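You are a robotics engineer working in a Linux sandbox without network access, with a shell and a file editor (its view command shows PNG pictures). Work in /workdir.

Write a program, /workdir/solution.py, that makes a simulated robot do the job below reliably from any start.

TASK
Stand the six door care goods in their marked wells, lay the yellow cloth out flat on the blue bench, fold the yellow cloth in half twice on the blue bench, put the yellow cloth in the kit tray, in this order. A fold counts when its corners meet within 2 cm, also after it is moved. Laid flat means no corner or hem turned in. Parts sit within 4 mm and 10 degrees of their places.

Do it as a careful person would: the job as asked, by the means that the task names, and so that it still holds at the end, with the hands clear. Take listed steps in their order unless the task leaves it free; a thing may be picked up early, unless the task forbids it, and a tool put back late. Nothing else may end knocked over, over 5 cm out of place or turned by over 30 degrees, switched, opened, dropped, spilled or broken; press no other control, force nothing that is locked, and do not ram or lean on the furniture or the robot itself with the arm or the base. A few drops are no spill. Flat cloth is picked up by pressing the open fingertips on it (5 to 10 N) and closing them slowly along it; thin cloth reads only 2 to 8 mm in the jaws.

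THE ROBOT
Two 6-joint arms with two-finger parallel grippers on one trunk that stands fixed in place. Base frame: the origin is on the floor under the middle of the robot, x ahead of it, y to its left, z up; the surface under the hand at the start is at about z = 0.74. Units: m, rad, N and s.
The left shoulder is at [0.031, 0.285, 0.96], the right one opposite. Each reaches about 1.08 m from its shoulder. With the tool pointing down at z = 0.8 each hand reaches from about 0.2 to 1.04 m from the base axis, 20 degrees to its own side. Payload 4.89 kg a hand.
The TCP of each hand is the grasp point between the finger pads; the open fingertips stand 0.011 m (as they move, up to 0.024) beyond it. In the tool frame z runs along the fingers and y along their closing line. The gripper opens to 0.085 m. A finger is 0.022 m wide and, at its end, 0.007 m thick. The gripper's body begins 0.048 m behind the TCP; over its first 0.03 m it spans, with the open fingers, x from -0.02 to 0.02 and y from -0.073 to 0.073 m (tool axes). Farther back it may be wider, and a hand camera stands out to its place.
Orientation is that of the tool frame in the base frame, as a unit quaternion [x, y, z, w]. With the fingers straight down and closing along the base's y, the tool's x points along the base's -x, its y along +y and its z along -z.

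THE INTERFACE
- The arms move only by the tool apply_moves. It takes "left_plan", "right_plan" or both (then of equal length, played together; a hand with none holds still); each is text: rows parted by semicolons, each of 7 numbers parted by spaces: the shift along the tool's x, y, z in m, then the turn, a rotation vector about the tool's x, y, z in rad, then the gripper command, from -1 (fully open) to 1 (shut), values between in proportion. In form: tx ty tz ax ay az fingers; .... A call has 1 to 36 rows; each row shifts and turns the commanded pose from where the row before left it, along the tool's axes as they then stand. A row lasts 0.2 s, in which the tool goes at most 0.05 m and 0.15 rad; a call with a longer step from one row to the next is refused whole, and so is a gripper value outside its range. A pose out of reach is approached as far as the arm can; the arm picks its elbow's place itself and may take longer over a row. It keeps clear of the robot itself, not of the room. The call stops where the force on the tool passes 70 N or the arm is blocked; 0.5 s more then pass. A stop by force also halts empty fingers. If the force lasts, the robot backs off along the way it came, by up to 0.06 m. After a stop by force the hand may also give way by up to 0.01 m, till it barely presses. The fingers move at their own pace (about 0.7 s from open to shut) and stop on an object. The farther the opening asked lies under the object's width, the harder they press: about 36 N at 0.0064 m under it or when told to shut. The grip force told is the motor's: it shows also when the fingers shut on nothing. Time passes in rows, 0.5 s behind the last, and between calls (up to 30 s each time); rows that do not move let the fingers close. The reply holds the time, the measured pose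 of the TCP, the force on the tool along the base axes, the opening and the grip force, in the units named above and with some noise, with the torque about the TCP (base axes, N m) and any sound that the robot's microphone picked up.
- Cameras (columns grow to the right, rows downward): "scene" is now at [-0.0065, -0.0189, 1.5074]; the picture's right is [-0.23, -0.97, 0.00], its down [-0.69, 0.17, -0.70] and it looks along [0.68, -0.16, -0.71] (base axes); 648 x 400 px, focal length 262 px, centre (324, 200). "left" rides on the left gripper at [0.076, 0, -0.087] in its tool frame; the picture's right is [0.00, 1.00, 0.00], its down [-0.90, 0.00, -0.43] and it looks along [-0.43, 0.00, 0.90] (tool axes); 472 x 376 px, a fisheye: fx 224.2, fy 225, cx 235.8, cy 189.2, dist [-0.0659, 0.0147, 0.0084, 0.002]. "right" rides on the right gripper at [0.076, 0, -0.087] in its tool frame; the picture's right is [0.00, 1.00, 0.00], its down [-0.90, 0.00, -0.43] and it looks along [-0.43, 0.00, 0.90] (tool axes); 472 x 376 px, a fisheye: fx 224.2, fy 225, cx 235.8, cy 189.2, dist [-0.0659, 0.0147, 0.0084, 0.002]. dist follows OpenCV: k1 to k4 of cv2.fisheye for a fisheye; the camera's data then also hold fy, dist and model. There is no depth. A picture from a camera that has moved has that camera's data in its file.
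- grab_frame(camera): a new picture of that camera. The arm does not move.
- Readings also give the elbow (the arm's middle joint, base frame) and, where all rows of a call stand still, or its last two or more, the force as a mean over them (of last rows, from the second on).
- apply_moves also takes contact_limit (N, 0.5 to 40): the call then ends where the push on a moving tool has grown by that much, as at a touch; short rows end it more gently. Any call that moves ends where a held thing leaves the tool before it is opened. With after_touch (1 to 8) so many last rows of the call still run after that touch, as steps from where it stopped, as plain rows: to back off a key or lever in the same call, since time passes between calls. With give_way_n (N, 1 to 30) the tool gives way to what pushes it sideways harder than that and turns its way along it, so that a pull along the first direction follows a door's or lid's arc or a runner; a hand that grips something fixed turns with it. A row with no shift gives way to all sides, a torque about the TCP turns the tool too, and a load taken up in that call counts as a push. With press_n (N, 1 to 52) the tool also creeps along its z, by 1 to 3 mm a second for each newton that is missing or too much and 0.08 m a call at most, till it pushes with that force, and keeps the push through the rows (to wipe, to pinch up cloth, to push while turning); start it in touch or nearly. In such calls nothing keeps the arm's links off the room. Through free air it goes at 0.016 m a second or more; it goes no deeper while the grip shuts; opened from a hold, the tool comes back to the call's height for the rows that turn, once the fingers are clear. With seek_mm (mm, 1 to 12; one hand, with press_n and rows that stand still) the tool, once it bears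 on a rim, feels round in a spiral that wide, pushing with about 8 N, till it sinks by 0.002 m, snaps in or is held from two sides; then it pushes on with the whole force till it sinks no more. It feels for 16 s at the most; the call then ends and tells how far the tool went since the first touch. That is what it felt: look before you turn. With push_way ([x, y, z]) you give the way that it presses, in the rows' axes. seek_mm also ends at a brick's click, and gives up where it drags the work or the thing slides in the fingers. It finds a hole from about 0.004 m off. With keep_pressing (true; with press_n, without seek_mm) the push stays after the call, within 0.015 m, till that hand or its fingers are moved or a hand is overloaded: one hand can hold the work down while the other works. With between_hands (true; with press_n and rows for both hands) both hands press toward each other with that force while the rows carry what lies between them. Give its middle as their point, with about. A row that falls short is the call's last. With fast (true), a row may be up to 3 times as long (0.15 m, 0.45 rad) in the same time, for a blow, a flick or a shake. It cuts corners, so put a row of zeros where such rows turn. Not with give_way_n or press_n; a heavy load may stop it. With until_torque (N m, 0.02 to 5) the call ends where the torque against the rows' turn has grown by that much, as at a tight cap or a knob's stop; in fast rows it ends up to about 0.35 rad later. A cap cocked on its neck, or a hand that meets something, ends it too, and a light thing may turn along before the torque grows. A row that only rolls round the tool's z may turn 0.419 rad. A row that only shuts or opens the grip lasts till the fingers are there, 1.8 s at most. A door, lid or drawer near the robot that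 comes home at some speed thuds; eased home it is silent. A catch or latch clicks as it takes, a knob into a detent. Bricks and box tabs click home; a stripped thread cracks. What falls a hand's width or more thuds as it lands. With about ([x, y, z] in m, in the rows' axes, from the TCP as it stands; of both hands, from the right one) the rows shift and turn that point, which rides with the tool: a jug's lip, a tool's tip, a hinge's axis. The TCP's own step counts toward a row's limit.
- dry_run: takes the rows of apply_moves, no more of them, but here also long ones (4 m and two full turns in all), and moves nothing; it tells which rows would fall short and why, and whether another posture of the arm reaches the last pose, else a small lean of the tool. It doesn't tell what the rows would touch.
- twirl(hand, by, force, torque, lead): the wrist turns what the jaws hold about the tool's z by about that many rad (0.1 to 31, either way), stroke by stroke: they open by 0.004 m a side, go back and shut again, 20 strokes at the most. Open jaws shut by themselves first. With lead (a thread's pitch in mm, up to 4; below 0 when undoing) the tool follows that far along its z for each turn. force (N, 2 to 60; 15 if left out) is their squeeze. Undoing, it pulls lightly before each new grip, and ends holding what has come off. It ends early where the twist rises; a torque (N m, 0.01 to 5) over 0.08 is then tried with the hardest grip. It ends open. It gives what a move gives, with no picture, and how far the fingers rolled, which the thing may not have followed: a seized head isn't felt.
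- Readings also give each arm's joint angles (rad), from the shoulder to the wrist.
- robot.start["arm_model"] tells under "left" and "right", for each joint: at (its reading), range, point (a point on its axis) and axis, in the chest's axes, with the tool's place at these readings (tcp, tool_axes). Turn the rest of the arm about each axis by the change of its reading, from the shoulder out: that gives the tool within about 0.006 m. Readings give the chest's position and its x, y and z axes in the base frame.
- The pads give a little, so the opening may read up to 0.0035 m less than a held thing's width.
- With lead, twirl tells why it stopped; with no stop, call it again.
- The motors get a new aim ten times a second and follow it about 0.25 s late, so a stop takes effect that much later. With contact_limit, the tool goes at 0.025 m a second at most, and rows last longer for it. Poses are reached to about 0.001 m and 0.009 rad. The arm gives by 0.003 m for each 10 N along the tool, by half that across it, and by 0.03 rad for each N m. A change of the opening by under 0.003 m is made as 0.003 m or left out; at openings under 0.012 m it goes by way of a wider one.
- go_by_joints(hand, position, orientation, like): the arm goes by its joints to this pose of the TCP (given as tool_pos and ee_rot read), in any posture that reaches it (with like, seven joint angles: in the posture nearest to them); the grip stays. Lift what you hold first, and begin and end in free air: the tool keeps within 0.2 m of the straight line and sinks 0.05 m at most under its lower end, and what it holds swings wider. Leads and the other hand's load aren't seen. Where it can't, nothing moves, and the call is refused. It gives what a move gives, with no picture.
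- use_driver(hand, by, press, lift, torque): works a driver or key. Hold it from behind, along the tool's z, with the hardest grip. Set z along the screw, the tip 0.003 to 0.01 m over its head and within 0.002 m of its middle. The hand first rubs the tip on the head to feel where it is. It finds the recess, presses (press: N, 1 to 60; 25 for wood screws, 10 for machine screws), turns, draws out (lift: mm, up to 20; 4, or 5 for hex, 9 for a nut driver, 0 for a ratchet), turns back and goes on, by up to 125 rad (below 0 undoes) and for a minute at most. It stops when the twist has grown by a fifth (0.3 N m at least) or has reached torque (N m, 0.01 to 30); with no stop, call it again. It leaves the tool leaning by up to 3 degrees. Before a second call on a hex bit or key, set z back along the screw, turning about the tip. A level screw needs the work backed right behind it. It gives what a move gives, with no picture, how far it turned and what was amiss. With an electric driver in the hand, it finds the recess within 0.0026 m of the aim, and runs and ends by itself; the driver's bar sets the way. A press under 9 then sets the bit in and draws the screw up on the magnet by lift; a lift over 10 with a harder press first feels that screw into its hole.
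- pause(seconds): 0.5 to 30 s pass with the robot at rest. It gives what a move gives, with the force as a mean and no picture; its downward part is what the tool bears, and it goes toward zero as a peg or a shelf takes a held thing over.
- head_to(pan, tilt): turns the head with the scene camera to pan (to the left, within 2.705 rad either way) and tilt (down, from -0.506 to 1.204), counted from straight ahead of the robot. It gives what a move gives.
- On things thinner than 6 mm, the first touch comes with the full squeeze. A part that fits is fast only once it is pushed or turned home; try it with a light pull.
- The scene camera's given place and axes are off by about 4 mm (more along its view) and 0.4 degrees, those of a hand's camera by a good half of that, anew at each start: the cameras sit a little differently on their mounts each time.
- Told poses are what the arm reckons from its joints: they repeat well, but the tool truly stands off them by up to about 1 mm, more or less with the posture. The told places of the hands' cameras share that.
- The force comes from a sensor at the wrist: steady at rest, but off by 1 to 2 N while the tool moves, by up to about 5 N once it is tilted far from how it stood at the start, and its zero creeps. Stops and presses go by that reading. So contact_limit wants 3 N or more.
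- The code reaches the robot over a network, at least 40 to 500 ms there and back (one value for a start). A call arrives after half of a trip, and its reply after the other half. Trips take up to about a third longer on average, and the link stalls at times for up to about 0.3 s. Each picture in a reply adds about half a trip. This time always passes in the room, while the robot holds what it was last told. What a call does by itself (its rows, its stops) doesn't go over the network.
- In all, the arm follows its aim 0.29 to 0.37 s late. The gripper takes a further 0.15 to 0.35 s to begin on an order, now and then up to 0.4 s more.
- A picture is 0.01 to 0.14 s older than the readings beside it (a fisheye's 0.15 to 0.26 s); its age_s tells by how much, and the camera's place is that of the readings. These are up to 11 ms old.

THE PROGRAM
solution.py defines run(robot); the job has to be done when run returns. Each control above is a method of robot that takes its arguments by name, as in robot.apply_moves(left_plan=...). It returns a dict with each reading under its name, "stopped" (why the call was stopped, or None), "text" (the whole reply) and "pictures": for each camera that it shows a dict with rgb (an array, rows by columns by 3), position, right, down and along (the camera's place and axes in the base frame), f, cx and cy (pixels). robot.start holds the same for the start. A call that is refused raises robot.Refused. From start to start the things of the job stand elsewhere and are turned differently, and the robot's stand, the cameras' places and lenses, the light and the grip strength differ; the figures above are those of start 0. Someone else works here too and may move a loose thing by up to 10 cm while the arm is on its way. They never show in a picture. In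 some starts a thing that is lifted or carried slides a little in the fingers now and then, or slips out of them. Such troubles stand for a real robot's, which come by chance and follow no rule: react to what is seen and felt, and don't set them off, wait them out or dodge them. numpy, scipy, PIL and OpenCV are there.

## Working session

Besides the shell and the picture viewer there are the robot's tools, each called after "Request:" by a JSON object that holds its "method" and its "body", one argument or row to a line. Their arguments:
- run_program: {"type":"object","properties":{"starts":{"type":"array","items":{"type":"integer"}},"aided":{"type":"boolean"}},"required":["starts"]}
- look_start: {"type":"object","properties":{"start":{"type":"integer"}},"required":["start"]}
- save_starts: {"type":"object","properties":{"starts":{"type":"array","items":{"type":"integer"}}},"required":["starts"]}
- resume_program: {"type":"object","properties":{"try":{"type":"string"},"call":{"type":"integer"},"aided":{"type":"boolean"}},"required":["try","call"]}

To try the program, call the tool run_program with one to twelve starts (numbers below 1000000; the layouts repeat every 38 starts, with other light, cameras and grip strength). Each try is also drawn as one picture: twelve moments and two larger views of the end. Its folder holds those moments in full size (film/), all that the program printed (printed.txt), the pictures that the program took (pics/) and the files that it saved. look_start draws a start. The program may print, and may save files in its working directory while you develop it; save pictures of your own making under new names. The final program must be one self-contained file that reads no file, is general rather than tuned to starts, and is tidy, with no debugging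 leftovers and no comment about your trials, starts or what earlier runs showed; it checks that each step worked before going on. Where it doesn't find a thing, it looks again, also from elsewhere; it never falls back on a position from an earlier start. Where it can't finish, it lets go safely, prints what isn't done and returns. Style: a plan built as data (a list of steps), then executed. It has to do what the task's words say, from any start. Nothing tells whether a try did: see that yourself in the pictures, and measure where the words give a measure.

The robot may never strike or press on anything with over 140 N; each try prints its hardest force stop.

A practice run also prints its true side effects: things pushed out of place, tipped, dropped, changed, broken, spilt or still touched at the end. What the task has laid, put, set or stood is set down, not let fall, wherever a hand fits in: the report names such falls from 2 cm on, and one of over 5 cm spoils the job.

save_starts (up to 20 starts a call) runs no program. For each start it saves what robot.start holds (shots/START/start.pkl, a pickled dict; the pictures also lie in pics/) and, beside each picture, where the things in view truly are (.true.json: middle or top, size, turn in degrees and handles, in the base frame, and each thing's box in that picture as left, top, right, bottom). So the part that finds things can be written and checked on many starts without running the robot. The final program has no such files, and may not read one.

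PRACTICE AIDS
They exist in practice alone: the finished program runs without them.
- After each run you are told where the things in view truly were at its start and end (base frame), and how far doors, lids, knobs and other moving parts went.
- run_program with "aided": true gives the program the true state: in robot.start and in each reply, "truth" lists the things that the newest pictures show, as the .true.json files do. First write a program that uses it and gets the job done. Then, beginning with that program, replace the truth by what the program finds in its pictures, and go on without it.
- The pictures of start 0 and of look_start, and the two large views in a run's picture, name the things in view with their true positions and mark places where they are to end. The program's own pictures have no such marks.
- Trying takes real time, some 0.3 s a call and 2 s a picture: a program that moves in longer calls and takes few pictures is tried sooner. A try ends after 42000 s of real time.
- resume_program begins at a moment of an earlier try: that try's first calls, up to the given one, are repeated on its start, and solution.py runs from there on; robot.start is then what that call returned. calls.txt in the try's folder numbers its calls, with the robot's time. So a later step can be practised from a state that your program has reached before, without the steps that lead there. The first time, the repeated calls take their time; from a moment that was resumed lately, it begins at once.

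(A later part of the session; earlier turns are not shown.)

```bash
cd /workdir; cat src/e_cloth.py
```

```text
CLOTH_SIDE = 0.292
FOLDED = {"wide": (0.5, 1), "long": (1, 0.5), "quarter": (0.5, 0.5)}    # depth and width, in sides
SIDEWAYS = 1.15     # the lean at which the jaws take an edge
OVER_THE_EDGE = (0.565, 0.33, 0), (0.565, 0.20, 0), (0.70, 0.08, 0)


class Outline:
    """The cloth's silhouette on a level plane."""
    STEP = 0.001

    def __init__(self, view, z, window=(0.53, 1.09, -0.66, 0.40), least=0.004, beside=None):
        points = grid(*window, z, self.STEP)
        rgb = cv2.GaussianBlur(view.sample(points), (0, 0), 1.0)
        yellow = is_yellow(rgb) | (view.sample(points, view.pale_yellow) > 0.5) & (points[..., 0] > FRONT + 0.004)
        if beside:
            yellow &= ~ndimage.binary_dilation(beside.ground(points) > BENCH, iterations=15)
        labels, count = ndimage.label(ndimage.binary_closing(ndimage.binary_opening(yellow, iterations=2), iterations=4))
        if not count:
            raise Trouble("the cloth is not in view")
        core = labels == 1 + np.argmax(np.bincount(labels.ravel())[1:])
        inner, outer = ndimage.binary_erosion(core, iterations=3), ~ndimage.binary_dilation(core, iterations=8)
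        tint = rgb @ [0.5, 0.5, -1]
        halfway = sum(tint[tuple(ndimage.distance_transform_edt(~zone, return_distances=False, return_indices=True))]
                      for zone in (inner, outer)) / 2
        mask = ndimage.binary_fill_holes(ndimage.binary_dilation(inner, iterations=8, mask=tint > halfway))
        self.inside = points[mask][:, :2]
        self.area = len(self.inside) * self.STEP ** 2 / CLOTH_SIDE ** 2
        if self.area < least:
            raise Trouble("the cloth is not in view")
        self.middle = self.inside.mean(0)
        rim = max(cv2.findContours(mask.astype(np.uint8), cv2.RETR_EXTERNAL, cv2.CHAIN_APPROX_NONE)[0], key=len)[:, 0]
        self.rim = points[rim[:, 1], rim[:, 0], :2]
        self.fit_sides()

    def fit_sides(self):
        """Corners run near left, far left, far right, near right; side k goes from corner k to the next."""
        self.tips = np.array([self.rim[np.argmax(self.rim @ way)] for way in ((-1, 1), (1, 1), (1, -1), (-1, -1))])
        lines, self.waves = [], []
        for k in range(4):
            a, b = self.tips[k], self.tips[(k + 1) % 4]
            along = (self.rim - a) @ (b - a) / max((b - a) @ (b - a), 1e-9)
            out = across(unit(b - a + 1e-9))
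            edge = self.rim[(abs(along - 0.5) < 0.42) & ((self.rim - self.middle) @ out > 0)]
            edge = edge if len(edge) > 5 else np.array([a, b])
            line = cv2.fitLine(np.float32(edge * 1000), cv2.DIST_HUBER, 2, 0.01, 0.01).ravel().astype(float)
            normal = across(line[:2])
            lines.append((normal, normal @ line[2:] / 1000))
            self.waves.append(np.abs(edge @ normal - lines[-1][1]).max())
        self.corners = np.array([np.linalg.lstsq([lines[k - 1][0], lines[k][0]], [lines[k - 1][1], lines[k][1]], rcond=None)[0]
                                 for k in range(4)])
        self.lengths = np.linalg.norm(np.roll(self.corners, -1, 0) - self.corners, axis=1)
        self.blunt = np.array([np.linalg.norm(self.rim - c, axis=1).min() for c in self.corners])

    def shape(self, slack=1.0):
        if self.area > 1 - 0.015 * slack and self.lengths.min() > CLOTH_SIDE - 0.008 * slack and self.blunt.max() < 0.015:
            return "flat"
        for name, sides in FOLDED.items():
            if np.allclose(self.lengths / CLOTH_SIDE, 2 * sides, atol=0.1) and self.blunt.max() < 0.02 and max(self.waves) < 0.015:
                return name
        return "loose"

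    def is_heap(self):
        return self.area < 0.42 or np.linalg.norm(self.tips[0] - self.tips[3]) < 0.15

    def has_side_turned_in(self):
        return self.lengths[[0, 2]].min() > CLOTH_SIDE - 0.025 and self.lengths[[1, 3]].max() < CLOTH_SIDE - 0.015

    def near_corners(self):
        """Left and right. A flat cloth's are placed by its whole square, a sharp one by its sides, a ragged one by its tip."""
        if self.shape(1.5) == "flat":
            a, b, c, d = self.corners
            half = unit(a + b - c - d + across(b + c - a - d)) * CLOTH_SIDE / 2
            return [self.corners.mean(0) + across(half) + s * half for s in (1, -1)]
        return [self.corners[k] if np.linalg.norm(self.corners[k] - self.tips[k]) < 0.006 else self.tips[k] for k in (0, 3)]

    def pinch_spots(self, pleated, deeper):
        """Left and right: inside the tips of a heap's near end, or on the outermost pleats of one that has been drawn."""
        back, outward, inward, inset = (0.12, 3, 1, 0.028) if pleated else (0.05, 1, 0.5, 0.021)
        end = self.inside[self.inside[:, 0] < self.inside[:, 0].min() + 0.06].mean(0)
        way = unit(end - self.middle - 0.01 * X[:2])
        rim = self.rim[self.rim @ way > (self.rim @ way).max() - back]
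        return [rim[np.argmax(rim @ (way + outward * side))] - (inset + deeper) * unit(way + inward * side)
                for side in (-across(way), across(way))]


def find_cloth(view, z, tray):
    """The cloth beside the tray, or else in it."""
    try:
        return Outline(view, z, least=0.08, beside=tray)
    except Trouble:
        return Outline(view, z, least=0.08)


def on_bench(spots, margin):
    return np.maximum(spots, (FRONT + margin, -np.inf))


def check_grip(rig, layers=1):
    if min(rig.width(h) for h in HANDS) < (0.0006 if layers == 1 else 0.0017):
        raise Trouble("a hand has missed the cloth or a layer of it")


class Pair:
    """Both hands side by side. xy is the middle between the fingertips, span runs from there to the left ones.

    height counts from the bench, lean points the fingers ahead, splay leans each wrist away from the other,
    turn swings the whole pair to the left, and alike puts both cameras on the left instead of outside.
    """

    def __init__(self, rig, left, right, **state):
        self.rig = rig
        self.bite = 0.0     # how far from the hem's edge the fingertips hold it
        span = (np.asarray(left) - right) / 2
        self.state = dict(xy=np.asarray(left) - span, span=span, height=0.13, lean=0.0, splay=(0.0, 0.0),
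                          turn=0.0, alike=False, gap=0.0) | state

    @staticmethod
    def pose(hand, xy, span, height, lean, splay, turn, alike, gap):
        line = at(heading(np.clip(np.arctan2(span[1], span[0]), 1.15, np.pi - 1.15) + turn))
        out = SIDE[hand] * line
        tilt = Rot.from_rotvec(-lean * line) * Rot.from_rotvec(np.cross(Z, out) * splay[hand == "right"])
        camera = line if alike else out
        R = tilt.as_matrix() @ np.column_stack([camera, np.cross(camera, Z), -Z])
        tips = at(xy, BENCH + height) + SIDE[hand] * Rot.from_euler("z", turn).apply(at(span))
        return tips - R[:, 2] * tip_reach(gap), R, gap

    def go(self, *stations, **options):
        ways = {h: [] for h in HANDS}
        for station in stations:
            self.state.update(station)
            for h in HANDS:
                ways[h].append(self.pose(h, **self.state))
        return self.rig.move(ways, **options)

    def follow(self, y, *stations, **options):
        """Stations given as (x, height, lean)."""
        self.go(*[dict(xy=(x, y), height=height, lean=lean) for x, height, lean in stations], **options)

    def set_gap(self, gap):
        self.rig.set_gap(HANDS, gap)
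        self.state["gap"] = gap

    def squared(self, slack=0.001):
        """The span that the hands have now, turned along y."""
        left, right = (p + R[:, 2] * tip_reach(0) for p, R in (self.rig.pose(h) for h in HANDS))
        return Y[:2] * (np.linalg.norm((left - right)[:2]) / 2 - slack)

    def pinch(self):
        """Presses the open fingertips on the cloth and closes them slowly."""
        self.go(dict(height=0.05), dict(height=0.01))
        self.rig.hold_still(HANDS, 4, press_n=7)
        self.rig.hold_still(HANDS, 4, gap=0.0, press_n=7)
        self.state["gap"] = 0.0
        for hand in HANDS:
            if self.rig.now[hand + "_grasp_force"] < 12:
                self.rig.set_gap([hand], self.rig.width(hand) + 0.004)
                self.rig.set_gap([hand], 0.0)
        check_grip(self.rig)

    def drag(self, left, right):
        """Presses the shut fingertips on the cloth and slides them to these places."""
        self.go(dict(gap=0.0), dict(height=0.03))
        self.go(dict(height=0.002), speed=0.1)
        self.rig.hold_still(HANDS, 3, press_n=4)
        self.rig.move({h: [(self.rig.aim[h][0] + at(goal - self.state["xy"] - SIDE[h] * self.state["span"]),)]
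                       for h, goal in zip(HANDS, (left, right))}, speed=0.06, press_n=4)
        self.go(dict(xy=(left + right) / 2, span=(left - right) / 2, height=0.05))

    def scoop(self, overhang, comb):
        """Lifts the hem that droops over the bench's edge with the lower fingers, on an arc, and shuts the jaws on it.
        Half shut, they first run outward along it by comb, which lays curled corners out."""
        y, span, face = self.state["xy"][1], self.state["span"], FRONT - 0.0025 - 0.011 * np.sin(max(self.state["splay"]))

        def lower_tip(back, height, gap=0.06):
            return dict(xy=(face - back + gap / 2 * np.cos(SIDEWAYS), y), height=height + gap / 2 * np.sin(SIDEWAYS),
                        span=span - comb * Y[:2], gap=gap, lean=SIDEWAYS)

        self.go(dict(xy=(FRONT - 0.03, y), height=0.13, lean=0.5, gap=0.06), lower_tip(0.045, 0.05), lower_tip(0.045, -0.034))
        for back in (0.0035, 0.007, 0.009):
            arc = max(back, min(overhang - 0.01, 0.008))
            self.go(lower_tip(0.02, -0.034), lower_tip(0, -0.034), speed=0.1)
            self.go(lower_tip(0, -0.02), lower_tip(arc, -0.006), lower_tip(arc, 0), lower_tip(back, 0.004), speed=0.05)
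            self.go(lower_tip(back, 0.004, 0.014), rows=7)
            if comb:
                self.set_gap(0.007)
                self.go(dict(span=span), speed=0.02)
            self.set_gap(0.0)
            if max(self.rig.width(h) for h in HANDS) < 0.0065 or back > 0.008:
                break
            self.set_gap(0.06)
        self.bite = self.state["xy"][0] - FRONT + overhang - 0.002

    def stretch(self):
        """Pulls the held edge taut."""
        self.go(dict(span=(CLOTH_SIDE / 2 + 0.04) * Y[:2]), contact_limit=3)
        check_grip(self.rig)
        span = self.squared(0.003)
        self.state.update(span=span, splay=(0, 0) if span[1] > 0.1 else (0.25, 0.25))

    def loosen(self, gap):
        self.set_gap(max(gap, *(self.rig.width(h) + 0.008 for h in HANDS)))

    def slide_off(self, gap, outward):
        """Opens a little and slides the hands apart, off the cloth, so that their pulls on it cancel."""
        self.loosen(gap)
        self.go(dict(span=self.state["span"] + outward * Y[:2], height=self.state["height"] + 0.007), speed=0.06)

    def withdraw(self, gap=0.04):
        """Draws the fingers back along their length, opens them to this gap and lifts them."""
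        self.rig.move({h: [(self.rig.aim[h][0] - 0.05 * self.rig.aim[h][1][:, 2],)] for h in HANDS}, speed=0.12)
        self.set_gap(gap)
        self.rig.move({h: [(self.rig.aim[h][0] + 0.05 * Z,)] for h in HANDS})


def lies_in_tray(job):
    return np.linalg.norm(job.cloth.middle - job.tray.point(*Tray.BAY)[:2]) < 0.035


def survey(job, x=0.76, y=LANE, top=0.001, height=0.29):
    """Looks at the cloth from above this place, or from where it turns out to be, and notes its shape."""
    rig = job.rig
    for elsewhere in (LANE - 0.24, LANE + 0.08, LANE):
        rig.move({"left": [(np.array([0.60, LANE + 0.27, 0.96]), upright(-np.pi / 2), 0.05)],
                  "right": [(np.array([x, y, BENCH + height]), upright(np.pi / 2), OPEN)]})
        view = rig.look("right")
        with suppress(Trouble):
            job.cloth = find_cloth(view, BENCH + top, job.tray)
            if DEV: show(job.cloth)
            elsewhere = min(job.cloth.middle[1], LANE + 0.08)
            if abs(elsewhere - y) < 0.11:
                job.shape = job.shape if lies_in_tray(job) else job.cloth.shape(1 if job.attempt < 2 else 1.5)
                return job.cloth
        y = elsewhere
    raise Trouble("the cloth is not in view")


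def expect(job, shape):
    if job.shape != shape:
        raise Trouble(f"the cloth lies {job.shape}, not {shape}")


def pinch_and_draw(pair):
    """Pinches the cloth, pulls the pinches apart and draws the cloth over the bench's front edge."""
    pair.pinch()
    pair.go(dict(height=0.08), dict(xy=(0.68, LANE), height=0.33, span=pair.squared()), dict(turn=0.0))
    pair.stretch()
    pair.follow(LANE, *OVER_THE_EDGE, (0.87, 0.04, 0.15), (0.87, 0.02, 0.15), speed=0.2)
    pair.loosen(0.03)
    pair.withdraw(OPEN)


def open_heap(job):
    """Takes a heap at two places near its end, with room left between the fingers."""
    above = np.clip(job.cloth.middle + [-0.04, 0.04], (0.62, -0.3), (0.82, 0.0))
    spots = survey(job, *above, top=0.012, height=0.24).pinch_spots(job.pleated, 0.007 * (job.attempt % 3))
    pair = Pair(job.rig, *on_bench(spots, 0.03), splay=(0.35, 0.35), gap=0.045)
    span = np.maximum(pair.state["span"], (-np.inf, 0.023))
    pair.go(dict(span=span + 0.07 * Y[:2]), dict(span=span))
    pinch_and_draw(pair)
    job.pleated = True


def draw_by_side(job):
    """Takes the cloth by its right side, so that hems turned in at the sides come to lie near and far."""
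    far, front = job.cloth.corners[2:]
    line = unit(front - far)
    spots = front - 0.022 * line - 0.028 * across(line), far + 0.022 * line - 0.028 * across(line)
    pair = Pair(job.rig, *spots, splay=(0.15, 0.0), turn=np.pi / 2, alike=True, gap=0.045)
    pair.state["span"] = -across(pair.state["span"])
    pair.go(dict(xy=(0.72, LANE), height=0.2, turn=0.0), dict(xy=np.mean(spots, 0), height=0.13, turn=np.pi / 2))
    pinch_and_draw(pair)


def lane_for(half):
    """Where a cloth of this half width is worked on."""
    return LANE + max(0, CLOTH_SIDE / 2 - half) / 2


def take_near_edge(job, overhang, layers=1, alike=False):
    """Drags the near edge out over the bench's front edge and takes it there by its ends."""
    left, right = job.cloth.near_corners()
    overhang += 0.003 * (job.attempt % 3)
    half, line = np.linalg.norm(left - right) / 2, unit(left - right)
    inward, splay = -across(line) * (overhang + 0.016), 0.22 * (half < 0.105)
    pair = Pair(job.rig, *on_bench([left + inward - 0.018 * line, right + inward + 0.018 * line], 0.01), splay=(splay, splay))
    y = np.clip(pair.state["xy"][1], lane_for(half) - 0.015, lane_for(half) + 0.015)
    pair.drag(*[np.array([FRONT + 0.014, y + s * (half - 0.018)]) for s in (1, -1)])
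    if DEV: DEV("gdrag")
    pair.state.update(span=(half - 0.015) * Y[:2], alike=alike)
    pair.scoop(overhang, 0.014 * (layers == 1 and half > 0.12))
    if DEV: print("BITE", pair.bite, pair.state["xy"][0]); DEV("gbit")
    check_grip(job.rig, layers)
    return pair


def hang(pair, y):
    pair.follow(y, (0.60, 0.09, 0.9), (0.70, 0.33, 0.0))
    check_grip(pair.rig)


def draw_out(job):
    """Hangs the cloth by its near corners and draws it back on to the bench over the front edge."""
    pair = take_near_edge(job, 0.014)
    hang(pair, LANE)
    if pair.state["span"][1] < CLOTH_SIDE / 2 - 0.018:
        pair.stretch()
    pair.follow(LANE, *OVER_THE_EDGE, (0.855, 0.07, 0.0), (0.875, 0.03, 0.05), speed=0.18)
    check_grip(job.rig)
    pair.loosen(0.016)
    pair.follow(LANE, (0.908, 0.018, 0.25), speed=0.08)
    pair.go(dict(gap=0.04, height=0.04), dict(xy=(0.86, LANE), height=0.12))


def close_corners(job):
    """Looks at the near corners from straight above. Gives where they begin and how much the blunter one lacks."""
    left, right = job.cloth.near_corners()
    Pair(job.rig, left - 0.035 * Y[:2], right + 0.035 * Y[:2], height=0.11, gap=0.05).go({})
    ends, lacks = [], []
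    for hand, k, (x, y) in zip(HANDS, (0, 3), (left, right)):
        window = x - 0.03, x + 0.075, *sorted((y + 0.03 * SIDE[hand], y - 0.075 * SIDE[hand]))
        part = Outline(job.rig.look(hand), BENCH + 0.001, window)
        ends.append(part.corners[k] + part.blunt[k] * unit(job.cloth.middle - part.corners[k]))
        lacks.append(part.blunt[k])
    if DEV: print("CLOSE", np.round(ends, 4).tolist(), np.round(lacks, 4))
    return ends, max(lacks)


def smooth_corners(job, ends):
    """Strokes the near corners outward, just clear of the cloth; a rise on the way turns a flap up and over."""
    def inside(distance, height):
        left, right = (end + distance * unit(job.cloth.middle - end) for end in ends)
        return dict(xy=(left + right) / 2, span=(left - right) / 2, height=height)

    pair = Pair(job.rig, *ends)
    pair.go(inside(0.035, 0.08), inside(0.035, 0.03))
    pair.go(inside(0.035, 0.006), speed=0.05)
    pair.go(inside(0.018, 0.006), inside(0.01, 0.009), inside(0, 0.006), inside(-0.012, 0.003), speed=0.02)
    pair.go(inside(-0.012, 0.08))


def lies_flat(job):
    """Looks at the cloth, then closely at its near corners, and smooths them where they curl. A corner that
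    three more draws have not opened is left as it is."""
    survey(job)
    if job.shape != "flat":
        return False
    if DEV: tag("close")
    ends, lack = close_corners(job)
    if lack > 0.007:
        smooth_corners(job, ends)
        if DEV: tag("smoothed")
        survey(job)
        ends, lack = close_corners(job)
    sharp = lack < (0.007 if job.redraws else 0.0045) and job.cloth.blunt[1:3].max() < 0.007
    if not sharp:
        print("a corner of the cloth is not flat")
    return job.shape == "flat" and (sharp or job.redraws > 2)


def spread(job):
    """Works on the cloth as its outline calls for, till it lies flat."""
    for _ in range(3):
        if lies_flat(job):
            return
        job.redraws += job.shape == "flat"
        if DEV: tag("g")
        (open_heap if job.cloth.is_heap() else draw_by_side if job.cloth.has_side_turned_in() else draw_out)(job)
        if DEV: tag("r")
    if not lies_flat(job):
        raise Trouble("the cloth does not lie flat yet")


def double_over(pair):
    """Draws the hanging cloth just on to the bench and brings the held hem back over the other. Gives that one's ends."""
    rig, span, hem = pair.rig, pair.state["span"][1], FRONT + 0.014
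    y = lane_for(span + 0.015)
    hang(pair, y)
    pair.follow(y, *OVER_THE_EDGE, (hem + 0.2, 0.055, 0), speed=0.18)
    pair.follow(y, (hem + CLOTH_SIDE - pair.bite - 0.015, 0.05, 0), speed=0.1)
    pair.follow(y, (hem + 0.216, 0.10, 0.2), (hem + 0.146, 0.12, 0.45), (hem + 0.05, 0.06, 1.05), speed=0.12)
    check_grip(rig)
    below = []
    for hand, corner in zip(HANDS, (0, 3)):
        due = tip = np.array([hem, y + SIDE[hand] * (span + 0.015)])
        with suppress(Trouble):
            tip = Outline(rig.look(hand), BENCH, (hem - 0.03, hem + 0.08, due[1] - 0.05, due[1] + 0.05)).tips[corner]
        if DEV: print("BELOW", tip, "due", due)
        below.append(due + np.clip(tip - due, -0.025, 0.025))
    return np.array(below)


def lay_hem(pair, left, right):
    """Lays the held hem down between these places and lets go."""
    goal = (left + right) / 2 + pair.bite * X[:2]
    pair.go(dict(xy=goal + [0.015, 0], height=0.032, lean=1.1, span=unit(left - right) * pair.state["span"][1]),
            dict(xy=goal, height=0.021), speed=0.08)
    pair.loosen(0.012)
    pair.withdraw()
    pair.go(dict(xy=(0.6, LANE), height=0.18, span=0.14 * Y[:2], lean=0.0, splay=(0, 0)))


def first_fold(job):
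    if DEV: tag("gf1")
    pair = take_near_edge(job, 0.017)
    lay_hem(pair, *(double_over(pair) - 0.003 * X[:2]))
    if DEV: tag("fold1")
    survey(job, 0.66, top=0.003)
    expect(job, "wide")


def turn_lengthwise(job):
    """Lifts the once folded cloth by its paired corners and lays it down with a short side along the front edge."""
    if DEV: tag("gturn")
    pair = take_near_edge(job, 0.017, layers=2, alike=True)
    x, y = FRONT + pair.state["span"][1] + 0.02, LANE - 0.016
    pair.follow(pair.state["xy"][1], (0.60, 0.07, 0.9), (0.68, 0.18, 0.45), speed=0.18)
    pair.go(*[dict(xy=(x, y + 0.05 * k), turn=k * np.pi / 6) for k in (1, 2, 3)])
    check_grip(job.rig)
    pair.go(*[dict(xy=(x, y + back), height=height, lean=lean)
              for back, height, lean in ((0.15, 0.14, 0.45), (0.11, 0.115, 0.45), (0.05, 0.065, 0.5), (0, 0.018, 0.6))], speed=0.12)
    check_grip(job.rig)
    pair.slide_off(0.014, 0.03)
    pair.go(dict(xy=(x, y - 0.012), height=0.045, lean=0.2), speed=0.08)
    pair.go(dict(xy=(x, y + 0.02), height=0.14, gap=0.04, span=0.145 * Y[:2]), dict(xy=(0.68, LANE), height=0.18, turn=0.0, lean=0.0))
    if DEV: tag("fold1t")
    survey(job, 0.66, top=0.003)
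    expect(job, "long")


def second_fold(job):
    """Folds by the free corners, on the right. Where the lower half is too wide, its crease has rolled: it is hung up again."""
    if DEV: tag("gf2")
    pair = take_near_edge(job, 0.018, layers=2)
    for _ in range(3):
        left, right = double_over(pair)
        if left[1] - right[1] < CLOTH_SIDE / 2 + 0.003:
            break
    lay_hem(pair, np.array([left[0], right[1] + CLOTH_SIDE / 2 - 0.002]), right)
    if DEV: tag("fold2")
    survey(job, 0.61, LANE + 0.04, top=0.004, height=0.2)
    expect(job, "quarter")


def stow(job):
    """Lifts the folded cloth by its corners and lays it in the tray's bay, the crease first."""
    if lies_in_tray(job):
        return
    if DEV: tag("gstow")
    pair = take_near_edge(job, 0.021, layers=4)
    pair.follow(pair.state["xy"][1], (0.60, 0.07, 0.9), (0.68, 0.2, 0.8), speed=0.15)
    x, y, _ = job.tray.point(*Tray.BAY)
    pair.follow(y, (x + 0.02, 0.2, 0.8), (x + 0.1, 0.18, 0.8), speed=0.15)
    check_grip(job.rig)
    pair.follow(y, (x + 0.1, 0.15, 0.8), (x + 0.06, 0.115, 0.7), (x - 0.005, 0.06, 0.6), (x - 0.055, 0.022, 0.6), speed=0.12)
    pair.slide_off(0.016, 0.027)
    if DEV: DEV("gslid")
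    pair.withdraw()
    pair.go(dict(xy=(0.66, y + 0.13), height=0.18, span=0.12 * Y[:2], lean=0.3, splay=(0.1, 0)))
    if DEV: tag("end")
    survey(job, x, y, top=0.016, height=0.2)
    if not lies_in_tray(job):
        raise Trouble("the cloth does not lie in the tray")


def regain_cloth(job):
    """After a mishap: a cloth that hangs is drawn on to the bench, and a folded one that overhangs is dragged back."""
    rig, was_loose = job.rig, job.shape == "loose"
    tips = [p + R[:, 2] * tip_reach(rig.gap[h]) for h in HANDS for p, R in [rig.pose(h)]]
    pair = Pair(rig, tips[0][:2], tips[1][:2], splay=(0.3, 0.3), alike=attitude(rig.pose("right")[1])[2] < np.pi / 4)
    if any(rig.gap[h] == 0 and rig.width(h) > 0.0006 and tip[2] > BENCH + 0.08 for h, tip in zip(HANDS, tips)):
        pair.go(dict(xy=(0.70, LANE), height=0.33, span=np.clip(pair.squared(), 0, 0.14)))
        pair.follow(LANE, *OVER_THE_EDGE, (0.87, 0.02, 0.15))
    if min(rig.aim[h][0][2] for h in HANDS) < BENCH + 0.15:
        with suppress(Trouble):
            pair.loosen(0.03)
            pair.withdraw()
    cloth = survey(job, 0.7)
    if not was_loose and cloth.inside[:, 0].min() < FRONT - 0.004 and cloth.tips[1:3, 0].max() < 0.895:
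        if DEV: tag("gback")
        spots = cloth.tips[1:3] - [[0.025, 0.02], [0.025, -0.02]]
        splay = 0.22 * (spots[0, 1] - spots[1, 1] < 0.18)
        Pair(rig, *spots, splay=(splay, splay)).drag(*(spots + 0.036 * X[:2]))
        survey(job, 0.7)
```

```bash
cd /workdir; cat src/a_view.py src/b_rig.py src/f_plan.py
```

```text
"""Packs the door care kit: six goods into their wells, then the cloth, spread, folded twice and laid in the tray."""
from contextlib import suppress
from dataclasses import dataclass

import cv2
import numpy as np
from scipy import ndimage, optimize
from scipy.spatial.transform import Rotation as Rot

HANDS = ("left", "right")
SIDE = {"left": 1, "right": -1}
X, Y, Z = np.eye(3)
OPEN = 0.085
BENCH = 0.74
FRONT = 0.59
BENCH_COLOUR = np.array([115.0, 135.0, 170.0])


class Trouble(Exception):
    """A step did not do what it should."""


def unit(v):
    return np.asarray(v, float) / np.linalg.norm(v, axis=-1, keepdims=True)


def dot(a, b):
    return np.sum(a * b, -1, keepdims=True)


def at(xy, z=0.0):
    return np.array([xy[0], xy[1], z], float)


def across(v):
    """The level direction a quarter turn to the left of v."""
    return np.array([-v[1], v[0]])


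def heading(angle):
    return np.array([np.cos(angle), np.sin(angle)])


class View:
    """A picture with its camera's geometry, its colours balanced on the blue bench."""

    def __init__(self, pic, mount=np.zeros(6)):
        self.rgb = np.ascontiguousarray(pic["rgb"][..., :3]).astype(np.float32)
        self.told = np.array(pic["position"], float), np.array([pic["right"], pic["down"], pic["along"]], float)
        self.origin, self.axes = self.mounted(mount)
        self.focal = np.array([pic["f"], pic.get("fy", pic["f"])], float)
        self.centre = np.array([pic["cx"], pic["cy"]], float)
        self.dist = None if pic.get("dist") is None else np.array(pic["dist"], float)
        blurred = cv2.GaussianBlur(self.rgb, (0, 0), 0.8)
        self.pale_yellow = np.float32((blurred[..., :2].min(-1) > 243) & (blurred[..., 2] < 243))     # where red and green are clipped
        bench = self.sample(grid(0.62, 1.06, -0.62, 0.46, BENCH, 0.005)).reshape(-1, 3)
        bench = bench[(bench[:, 2] > 1.08 * bench[:, 0]) & (bench[:, 2] > 60)]
        if len(bench) > 50:
            usual, glare = np.median(bench, 0), np.clip((self.rgb - 225) / 30, 0, 1)
            self.rgb *= np.float32(BENCH_COLOUR / usual if usual[2] < 245 else 0.75)
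            self.rgb += glare * (self.rgb.max(-1, keepdims=True) - self.rgb)

    def mounted(self, mount):
        """The camera's place and axes where it sits off its told ones by this shift and turn."""
        origin, axes = self.told
        return origin + mount[:3] @ axes, Rot.from_rotvec(mount[3:]).as_matrix() @ axes

    def pixels(self, points):
        q = (np.asarray(points, float) - self.origin) @ self.axes.T
        if self.dist is None:
            return self.centre + self.focal * q[..., :2] / np.maximum(q[..., 2:], 1e-6)
        r = np.linalg.norm(q[..., :2], axis=-1, keepdims=True) + 1e-12
        angle = np.arctan2(r, q[..., 2:])
        return self.centre + self.focal * q[..., :2] / r * angle * np.polyval([*self.dist[::-1], 1], angle ** 2)

    def shows(self, points):
        """Which points lie in the picture, clear of its round border and of the gripper."""
        u, v = np.moveaxis(self.pixels(points) - self.centre, -1, 0)
        return (v > 12 - self.centre[1]) & (np.hypot(u, v) < 215) & (v < np.where(abs(u) < 60, 110, 25))

    def sample(self, points, image=None):
        """The picture's colours at an array of points (two or more leading axes)."""
        uv = self.pixels(points).astype(np.float32)
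        flat = uv.reshape(len(uv), -1, 2)
        found = cv2.remap(self.rgb if image is None else image, flat[..., 0], flat[..., 1], cv2.INTER_LINEAR)
        return found.reshape(uv.shape[:-1] + found.shape[2:])


def grid(x0, x1, y0, y1, z, step):
    gx, gy = np.meshgrid(np.arange(x0, x1, step), np.arange(y0, y1, step), indexing="ij")
    return np.stack([gx, gy, np.full_like(gx, z)], -1)


def upright(yaw=0.0):
    """Fingers straight down; at yaw 0 they close along y and the camera is on the robot's side."""
    return Rot.from_euler("z", yaw).as_matrix() @ np.diag([-1.0, 1.0, -1.0])


def attitude(R):
    """An orientation as tilt about x and y and yaw; between two of these the wrist never passes its stop."""
    axis = np.cross(-Z, R[:, 2])
    tilt = axis / np.sinc(np.arctan2(np.linalg.norm(axis), -R[2, 2]) / np.pi)
    camera = Rot.from_rotvec(-tilt).apply(R[:, 0])
    return np.array([*tilt[:2], np.arctan2(-camera[1], -camera[0])])


def orientation(tilt_x, tilt_y, yaw):
    return Rot.from_rotvec([tilt_x, tilt_y, 0]).as_matrix() @ upright(yaw)


def tip_reach(gap):
    """How far the fingertips stand beyond the TCP at this opening."""
    return 0.011 + 0.013 * (1 - (gap / OPEN) ** 2.2)


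def posture(hand, p, R):
    """The shoulder's pan in this pose, and how much farther the arm could stretch."""
    wrist = np.asarray(p, float) - 0.242 * R[:, 2] - [0.06, 0.42 * SIDE[hand], 0.96]
    pan = np.arctan2(wrist[1], wrist[0]) + SIDE[hand] * np.arcsin(min(1.0, 0.134 / np.hypot(*wrist[:2])))
    normal = at(across(heading(pan)))
    wrist = wrist - 0.1 * unit(np.cross(R[:, 2], normal))
    return pan, 0.8165 - np.linalg.norm(wrist - normal * (wrist @ normal))


class Rig:
    """Moves the hands through poses given in the base frame."""

    def __init__(self, robot):
        self.robot = robot
        self.now = robot.start
        self.aim = {h: self.pose(h) for h in HANDS}
        self.gap = {h: OPEN for h in HANDS}
        self.mount = {h: np.zeros(6) for h in HANDS}

    def pose(self, hand):
        return np.array(self.now[hand + "_tool_pos"], float), Rot.from_quat(self.now[hand + "_ee_rot"]).as_matrix()

    def width(self, hand):
        return self.now[hand + "_grip_width"]

    def look(self, camera):
        self.robot.pause(seconds=0.5)
        return View(self.robot.grab_frame(camera=camera)["pictures"][camera], self.mount[camera])

    def move(self, ways, speed=0.22, rows=1, **options):
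        """ways: for each hand its stations (position, orientation, opening); None keeps a value."""
        last = {h: (*self.aim[h], self.gap[h]) for h in ways}
        tracks = {h: [] for h in ways}
        for leg in zip(*ways.values()):
            goals = {h: [old if new is None else new for old, new in zip(last[h], (*station, None, None, None))]
                     for h, station in zip(ways, leg)}
            turns = {h: attitude(goals[h][1]) - attitude(last[h][1]) for h in ways}
            count = int(np.ceil(max([rows] + [(np.hypot(*turn[:2]) + abs(turn[2])) / 0.145 for turn in turns.values()]
                                    + [np.linalg.norm(goals[h][0] - last[h][0]) / (0.2 * speed) for h in ways]) - 1e-6))
            for h in ways:
                (p0, R0, g0), (p1, R1, g1) = last[h], goals[h]
                tracks[h] += [(p0 + (p1 - p0) * s, orientation(*attitude(R0) + turns[h] * s), g0 + (g1 - g0) * s)
                              for s in np.arange(1, count + 1) / count]
                last[h] = (np.array(p1, float), R1, g1)
        total = len(next(iter(tracks.values())))
        for first in range(0, total, 35):
            part = {h: track[first:first + 35] for h, track in tracks.items()}
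            if not self.play({h: track + track[-1:] * (not options) for h, track in part.items()}, options):
                return False
        return True

    def play(self, tracks, options):
        """Runs one call. False where it ended at a touch that was asked for; any other stop is trouble."""
        plans = {}
        for h, track in tracks.items():
            (p0, R0), rows = self.aim[h], []
            for p, R, gap in track:
                row = [*(R0.T @ (p - p0)), *Rot.from_matrix(R0.T @ R).as_rotvec(), np.clip(1 - 2 * gap / OPEN, -1, 1)]
                rows.append(" ".join(f"{v:.6f}" for v in row))
                p0, R0 = p, R
            plans[h + "_plan"] = ";".join(rows)
        try:
            self.now = self.robot.apply_moves(**plans, **options)
        except self.robot.Refused as refusal:
            raise Trouble(f"a move was refused: {refusal}")
        for h, track in tracks.items():
            self.aim[h], self.gap[h] = self.pose(h), track[-1][2]
        stopped, off = self.now["stopped"], max(np.linalg.norm(self.aim[h][0] - tracks[h][-1][0]) for h in tracks)
        if stopped and "contact_limit" in options:
            return False
        if stopped or (off > 0.015 and "press_n" not in options):
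            raise Trouble(stopped or "a hand fell short of its aim")
        return True

    def hold_still(self, hands, rows, gap=None, **options):
        self.move({h: [(None, None, gap)] for h in hands}, rows=rows, **options)

    def rise(self, hand, z):
        if self.aim[hand][0][2] < z - 0.005:
            self.move({hand: [(at(self.aim[hand][0], z),)]})

    def set_gap(self, hands, gap):
        try:
            self.move({h: [(None, None, gap), ()] for h in hands})
        except Trouble:
            self.move({h: [(None, None, gap), ()] for h in hands})


@dataclass(frozen=True)
class Step:
    name: str
    act: object
    recover: object = None  # what makes ready for another try
    tries: int = 3
    needs: str = None       # the cloth's shape that the step starts from


PLAN = [
    Step("find the tray's wells", find_wells),
    Step("find the goods", find_goods),
    *[Step(f"stand good {number} of 6 in its well", stand_next_good, regain_good, 8) for number in range(1, 7)],
    Step("slide the tray aside", make_room, let_go_of_tray, needs="loose"),
    Step("lay the cloth out flat", spread, regain_cloth, 7),
    Step("fold the cloth in half", first_fold, regain_cloth, 4, "flat"),
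    Step("turn the cloth lengthwise", turn_lengthwise, regain_cloth, 4, "wide"),
    Step("fold the cloth in half again", second_fold, regain_cloth, 4, "long"),
    Step("slide the tray back", put_tray_back, let_go_of_tray, needs="quarter"),
    Step("put the cloth in the tray", stow, regain_cloth, 4, "quarter"),
]


def perform(job, step):
    """Tries a step till it is done or the cloth no longer lies as it needs. False where the tries run out."""
    for job.attempt in range(step.tries):
        try:
            if DEV: tag(step.act.__name__.split("_")[-1])
            if job.attempt and step.recover:
                step.recover(job)
            if step.needs in (None, job.shape):
                step.act(job)
            return True
        except Trouble as trouble:
            print(f"{step.name}: {trouble}")
    with suppress(Trouble):
        if step.recover:
            step.recover(job)
    return False


def run(robot):
    job, number, needs = Job(robot), 0, [step.needs for step in PLAN]
    for _ in range(len(PLAN) + 12):
        if number == len(PLAN) or not perform(job, PLAN[number]):
            break
        number = number + 1 if needs[number] in (None, job.shape) else needs.index(job.shape)
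    if number < len(PLAN):
        print("Not done:", "; ".join(step.name for step in PLAN[number:]))
    for hand in HANDS:
        with suppress(Trouble):
            job.rig.rise(hand, TRAVEL)
```

```bash
cd /workdir; cat src/c_find.py
```

```text
COLOURS = {"white": (175, 175, 176), "beige": (165, 135, 92), "red": (135, 55, 50), "brown": (75, 54, 48), "black": (48, 48, 50),
           "orange": (160, 92, 38), "green": (42, 72, 64), "blue": (110, 128, 161), "yellow": (200, 175, 55)}
WAXES = ("white", "beige", "red", "brown")


@dataclass(frozen=True)
class Good:
    name: str
    colours: tuple      # its own colour, then those that it may seem to have
    radius: float
    height: float
    body: float         # the height of its part with the full radius
    grip: float         # the height at which the fingertips take it
    cap: float = 0.0    # the radius of the cap or label on its top


STICKS = [Good(colour + " wax stick", (colour, *WAXES), 0.009, 0.055, 0.055, 0.033) for colour in WAXES]
BOTTLE = Good("door oil bottle", ("orange", "beige", "yellow"), 0.015, 0.081, 0.051, 0.038, 0.009)
TIN = Good("green wax tin", ("green",), 0.02, 0.035, 0.035, 0.02, 0.0175)
GOODS = [*STICKS, BOTTLE, TIN]


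def colour_gaps(rgb):
    """How far each colour is from each of the named ones; lightness counts little."""
    logs = np.log(rgb + 8)[..., None, :] - np.log(np.float32([*COLOURS.values()]) + 8)
    return np.linalg.norm(logs - 0.88 * logs.mean(-1, keepdims=True), axis=-1)


def sticks_by_colour(colours):
    """For four colours, the stick that each belongs to: the reddest, the darkest of the rest, and white is bluer than beige."""
    r, g, b = np.transpose(colours)
    red = np.argmin(g / r)
    brown, *light = sorted({0, 1, 2, 3} - {red}, key=lambda k: g[k])
    ranks = [*sorted(light, key=lambda k: r[k] / b[k]), red, brown]
    return [STICKS[ranks.index(k)] for k in range(4)]


def is_yellow(rgb):
    r, g, b = np.moveaxis(rgb, -1, 0)
    return (2 * g - r - b > 0.17 * g + 4) & (r > 1.25 * b) & (b < 0.72 * g)


def ring(angles):
    return np.stack([np.cos(angles), np.sin(angles), np.zeros_like(angles)], -1)


def near(xy, radius, step, z):
    return grid(xy[0] - radius, xy[0] + radius, xy[1] - radius, xy[1] + radius, z, step)


def outline(good, feet, axes, eye):
    """Points on the edges that a good shows to the eye, for each of its feet and axes, and their outward directions."""
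    feet, axes = feet[:, None], np.broadcast_to(axes, feet.shape)[:, None]
    above = dot(eye - feet, axes)
    aside = eye - feet - above * axes + 1e-9
    graze = np.arccos(np.minimum(1, good.radius / np.sqrt(dot(aside, aside))))
    spread, rise = np.linspace(-1, 1, 7)[:, None], np.linspace(0.15, 0.85, 5)[:, None] * good.body
    front, back = graze * spread, np.pi + (np.pi - graze) * spread
    parts = [(np.where(above > 0, front, back), good.radius, 0.0), (graze + 0 * rise, good.radius, rise),
             (-graze + 0 * rise, good.radius, rise), (np.where(above > good.body, back, front), good.radius, good.body)]
    if good.cap:
        parts.append((0 * graze + np.arange(12)[:, None] * np.pi / 6, good.cap, good.height))
    angles, radii, heights = np.concatenate([np.broadcast_arrays(*part) for part in parts], 2)
    radial = np.cos(angles) * unit(aside) + np.sin(angles) * np.cross(axes, unit(aside))
    points = feet + radii * radial + heights * axes
    along, out = dot(eye - points, axes), dot(eye - points, radial)
    return points, unit((abs(along) + 0.001) * radial - np.sign(along) * out * axes)


def edge_score(view, points, outward, reach=0.002):
    """From 0 to 1 for each row of outline points: how clear an edge runs there."""
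    inner, outer = (np.log(view.sample(points + depth * outward) + 8) for depth in (-reach, reach))
    return np.minimum(np.linalg.norm(inner - outer, axis=-1) / 0.25, 1).mean(1) ** 2


def best_shift(view, points, outward):
    """The level shift that lays a round outline on the edges next to it."""
    depths = np.linspace(-0.0022, 0.0022, 23)
    profiles = np.sqrt(view.sample(points[:, None] + depths[:, None] * outward[:, None]))
    slopes = np.linalg.norm(np.gradient(profiles, axis=1), axis=-1) + 1e-6
    offsets = slopes ** 4 @ depths / np.sum(slopes ** 4, 1)
    weights = strength = np.minimum(slopes.max(1) / np.median(slopes.max(1)), 1)
    for _ in range(6):
        shift = np.linalg.lstsq((outward + Z) * weights[:, None], offsets * weights, rcond=None)[0]
        weights = strength / np.hypot(1, ((outward + Z) @ shift - offsets) / 0.0003)
    return at(shift)


def colour_zone(view, good, others=0.0):
    """From 0 to 1 for each pixel: how well its colour suits the good. Colours that are not its, save blue, count as others."""
    weights = [1 if name == good.colours[0] else 0.7 if name in good.colours else others * (name != "blue") for name in COLOURS]
    return np.float32(weights)[colour_gaps(view.rgb).argmin(-1)]


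def is_clear(points, others):
    return np.all([np.linalg.norm((points - other)[..., :2], axis=-1) > 0.028 for other in others] + [points[..., 0] > FRONT], 0)


def locate(views, good, feet, others):
    """The one of this grid of feet, clear of the other goods, at which two views agree best that the good stands."""
    scores, middles = np.zeros((len(views), *feet.shape[:2])), feet + good.body / 2 * Z
    for view, score in zip(views, scores):
        zone = colour_zone(view, good)
        wider = cv2.dilate(zone, np.ones((31, 31) if good.cap else (3, 3)))
        likely = is_clear(feet, others) & view.shows(middles) & (view.sample(middles, wider) > 0)
        if likely.any():
            points, outward = outline(good, feet[likely], Z, view.origin)
            share = view.sample((points - 0.003 * outward)[:, :24], zone).mean(1) / (0.3 if good.cap else 0.8)
            on_cloth = is_yellow(view.sample((points + 0.006 * outward)[:, :24])).mean(1)
            score[likely] = edge_score(view, points, outward) * np.minimum(share, 1) * (1 - on_cloth)
    agreed = np.sort(ndimage.maximum_filter(scores, (1, 3, 3)), 0)[-2] + 0.1 * scores.mean(0)
    if DEV: locate.score = agreed.max()
    if agreed.max() < 0.45:
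        raise Trouble(f"the {good.name} is not in view")
    return feet.reshape(-1, 3)[np.argmax(agreed)]


def pinpoint(view, good, guess):
    """The exact foot of the good that stands near this place, or None."""
    feet = near(guess, 0.009, 0.001, guess[2]).reshape(-1, 3)
    foot = feet[np.argmax(edge_score(view, *outline(good, feet, Z, view.origin)))]
    for _ in range(4):
        (points,), (outward,) = outline(good, foot[None], Z, view.origin)
        first = 24 * (good.cap > 0.8 * good.radius)
        foot = foot + best_shift(view, points[first:], unit(outward[first:] * [1, 1, 0]))
    score = edge_score(view, *outline(good, foot[None], Z, view.origin))[0]
    if DEV: pinpoint.score = score
    return foot if score > 0.45 and view.shows(foot + good.body / 2 * Z) else None


def stick_colour(views, foot):
    axis = foot + np.linspace(0.005, 0.05, 9)[:, None] * Z
    return np.median(np.concatenate([view.sample(axis[None])[0][view.shows(axis)] for view in views]), 0)


class Tray:
    """The kit tray as one view shows it. Its own x runs from the bay to the row of wells."""
    HALF = np.array([0.135, 0.113])
    FLOOR, BLOCK, RIM = BENCH + 0.006, BENCH + 0.023, BENCH + 0.03
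    BAY = (-0.033, 0.0)
    WELLS = [(0.105, y) for y in (0.095, 0.064, 0.033, 0.002, -0.035, -0.082)]

    def __init__(self, view):
        """Finds the place and turn at which there is most wood just inside the rim's outline and least just outside."""
        plane = grid(FRONT, 1.07, -0.70, 0.15, self.RIM, 0.002)
        rgb = view.sample(plane)
        wood, fits = np.float32((rgb[..., 0] > 1.03 * rgb[..., 2]) & ~is_yellow(rgb)), []
        for turn in np.radians(np.arange(-30, 31)):
            inset = (self.HALF - abs(near((0, 0), 0.19, 0.002, 0) @ upright(turn))[..., :2]).min(-1)
            stencil = np.float32(inset / 0.004 * np.exp(-(inset / 0.004) ** 2))
            scores = cv2.filter2D(wood, -1, stencil / stencil[stencil > 0].sum(), borderType=cv2.BORDER_REPLICATE)
            fits.append((scores.max(), plane.reshape(-1, 3)[scores.argmax(), :2], turn))
        score, self.middle, self.turn = max(fits, key=lambda fit: fit[0])
        if DEV: self.score = score
        if score < 0.37:
            raise Trouble("the tray is not in view")

    def point(self, x, y, z=0.0):
        return at(self.middle + x * heading(self.turn) + y * across(heading(self.turn)), z)

    def ground(self, points):
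        """The height of the bench or the tray under these points."""
        own = (points[..., :2] - self.middle) @ np.column_stack([heading(self.turn), across(heading(self.turn))])
        inset = (self.HALF - abs(own)).min(-1)
        in_well = np.any([np.linalg.norm(own - well, axis=-1) < good.radius for good, well in zip(GOODS, self.WELLS)], 0)
        return np.select([inset < 0, in_well, own[..., 0] > 0.062, inset < 0.007], [BENCH, self.FLOOR, self.BLOCK, self.RIM], self.FLOOR)


def rest(good, tray, places, axes):
    """The feet of a good that rests over these places with these axes."""
    level = unit(np.cross(Z, axes) + 1e-9 * X)
    round_it = ring(np.arange(8) * np.pi / 4) @ np.stack([level, np.cross(axes, level), axes], 1)
    length = np.linspace(0.002, good.body - 0.002, 8)[:, None, None] * axes[:, None, None]
    feet = places - good.body / 2 * axes
    skin = (feet[:, None, None] + length + (good.radius - 0.002) * round_it[:, None]).reshape(len(axes), -1, 3)
    return feet + Z * ((tray.ground(skin) - skin[..., 2]).max(1, keepdims=True) + 0.002)


def changed(before, after):
    """The part of the later picture that differs from the earlier one, taken from the same place."""
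    old, new = (np.log(cv2.GaussianBlur(view.rgb, (0, 0), 0.8) + 8) for view in (before, after))
    gap = np.maximum(new - cv2.dilate(old, None), 0) + np.maximum(cv2.erode(old, None) - new, 0)
    return cv2.dilate(np.float32(np.linalg.norm(gap, axis=-1) > 0.1), np.ones((7, 7)))


def find_pose(views, masks, good, tray, places):
    """The foot and axis of a good that stands, leans or lies over one of these places, by ever narrower random draws."""
    zones, rng = [colour_zone(view, good, 0.7) * mask for view, mask in zip(views, masks)], np.random.default_rng()
    places = places[sum(view.shows(places) * view.sample(places[:, None], cv2.dilate(zone, np.ones((9, 9))))[:, 0]
                        for view, zone in zip(views, zones)) > 1.1]
    if not len(places):
        raise Trouble(f"the {good.name} is not in view")

    def draw(count):
        tilts = rng.choice([0, 0, 35, 55, 72, 90, 90, 90, 108, 125], count)
        return np.column_stack([rng.choice(places, count)[:, :2], rng.uniform(0, 2 * np.pi, count), tilts])

    poses = draw(25000)
    for spread in (1, 0.7, 0.5, 0.35, 0.25, 0.15, 0):
        tilts = np.radians(poses[:, 3:])
        axes = ring(poses[:, 2]) * np.sin(tilts) + Z * np.cos(tilts)
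        feet, scores = rest(good, tray, poses[:, :3] * [1, 1, 0], axes), []
        for view, zone in zip(views, zones):
            points, outward = outline(good, feet, axes, view.origin)
            share = view.sample(points - 0.003 * outward, zone).mean(1) * view.shows(feet + good.body / 2 * axes)
            scores.append(share * edge_score(view, points, outward, 0.0012 + 0.0013 * spread))
        scores = [0.2, 0.4, 0.4] @ np.sort(scores, 0) * np.where(poses[:, 3] % 90, 0.75, 1)
        best, poses = np.argmax(scores), np.repeat(poses[np.argsort(-scores)[:150]], 20, 0)
        varied = np.arange(len(poses)) % 20 > 0
        poses[varied] += rng.normal(size=(varied.sum(), 4)) * spread * [0.003, 0.003, 0.2, 0]
        poses[:, 2:] = np.where(varied[:, None] & (rng.random((len(poses), 2)) < 0.15), draw(len(poses))[:, 2:], poses[:, 2:])
    if DEV: find_pose.score = scores[best]
    if scores[best] < 0.38:
        raise Trouble(f"the {good.name} is not in view")
    return feet[best], axes[best]


def find_well(view, good, guess):
    """The exact middle of the good's empty well near this place, or None."""
    outward, radius = ring(np.arange(32) * np.pi / 16), good.radius + 0.0006
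    middles = near(guess, 0.012, 0.001, Tray.BLOCK).reshape(-1, 1, 3)
    inner, outer = (np.log(view.sample(middles + (radius + depth) * outward).sum(-1) + 24) for depth in (-0.0012, 0.0012))
    scores = np.clip((outer - inner) / 0.2, -1, 1).mean(1)
    middle = middles[np.argmax(scores), 0]
    for _ in range(3):
        middle = middle + best_shift(view, middle + radius * outward, outward)
    if DEV: find_well.score = scores.max()
    return middle if scores.max() > 0.5 and view.shows(middle) else None


def fit_mount(sightings):
    """The shift and turn of a hand's camera with which its views agree best. A sighting is (view, name, point)."""
    def misses(mount):
        places = {}
        for view, name, point in sightings:
            origin, axes = view.mounted(mount)
            ray = view.axes @ (point - view.origin) @ axes
            places.setdefault(name, []).append(origin + ray * (point[2] - origin[2]) / ray[2])
        gaps = [(np.array(seen) - np.mean(seen, 0))[:, :2].ravel() / 0.0005 for seen in places.values()]
        return np.concatenate([*gaps, mount / np.repeat([0.003, 0.006], 3)])

    return optimize.least_squares(misses, np.zeros(6), loss="soft_l1", x_scale=0.001).x
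```

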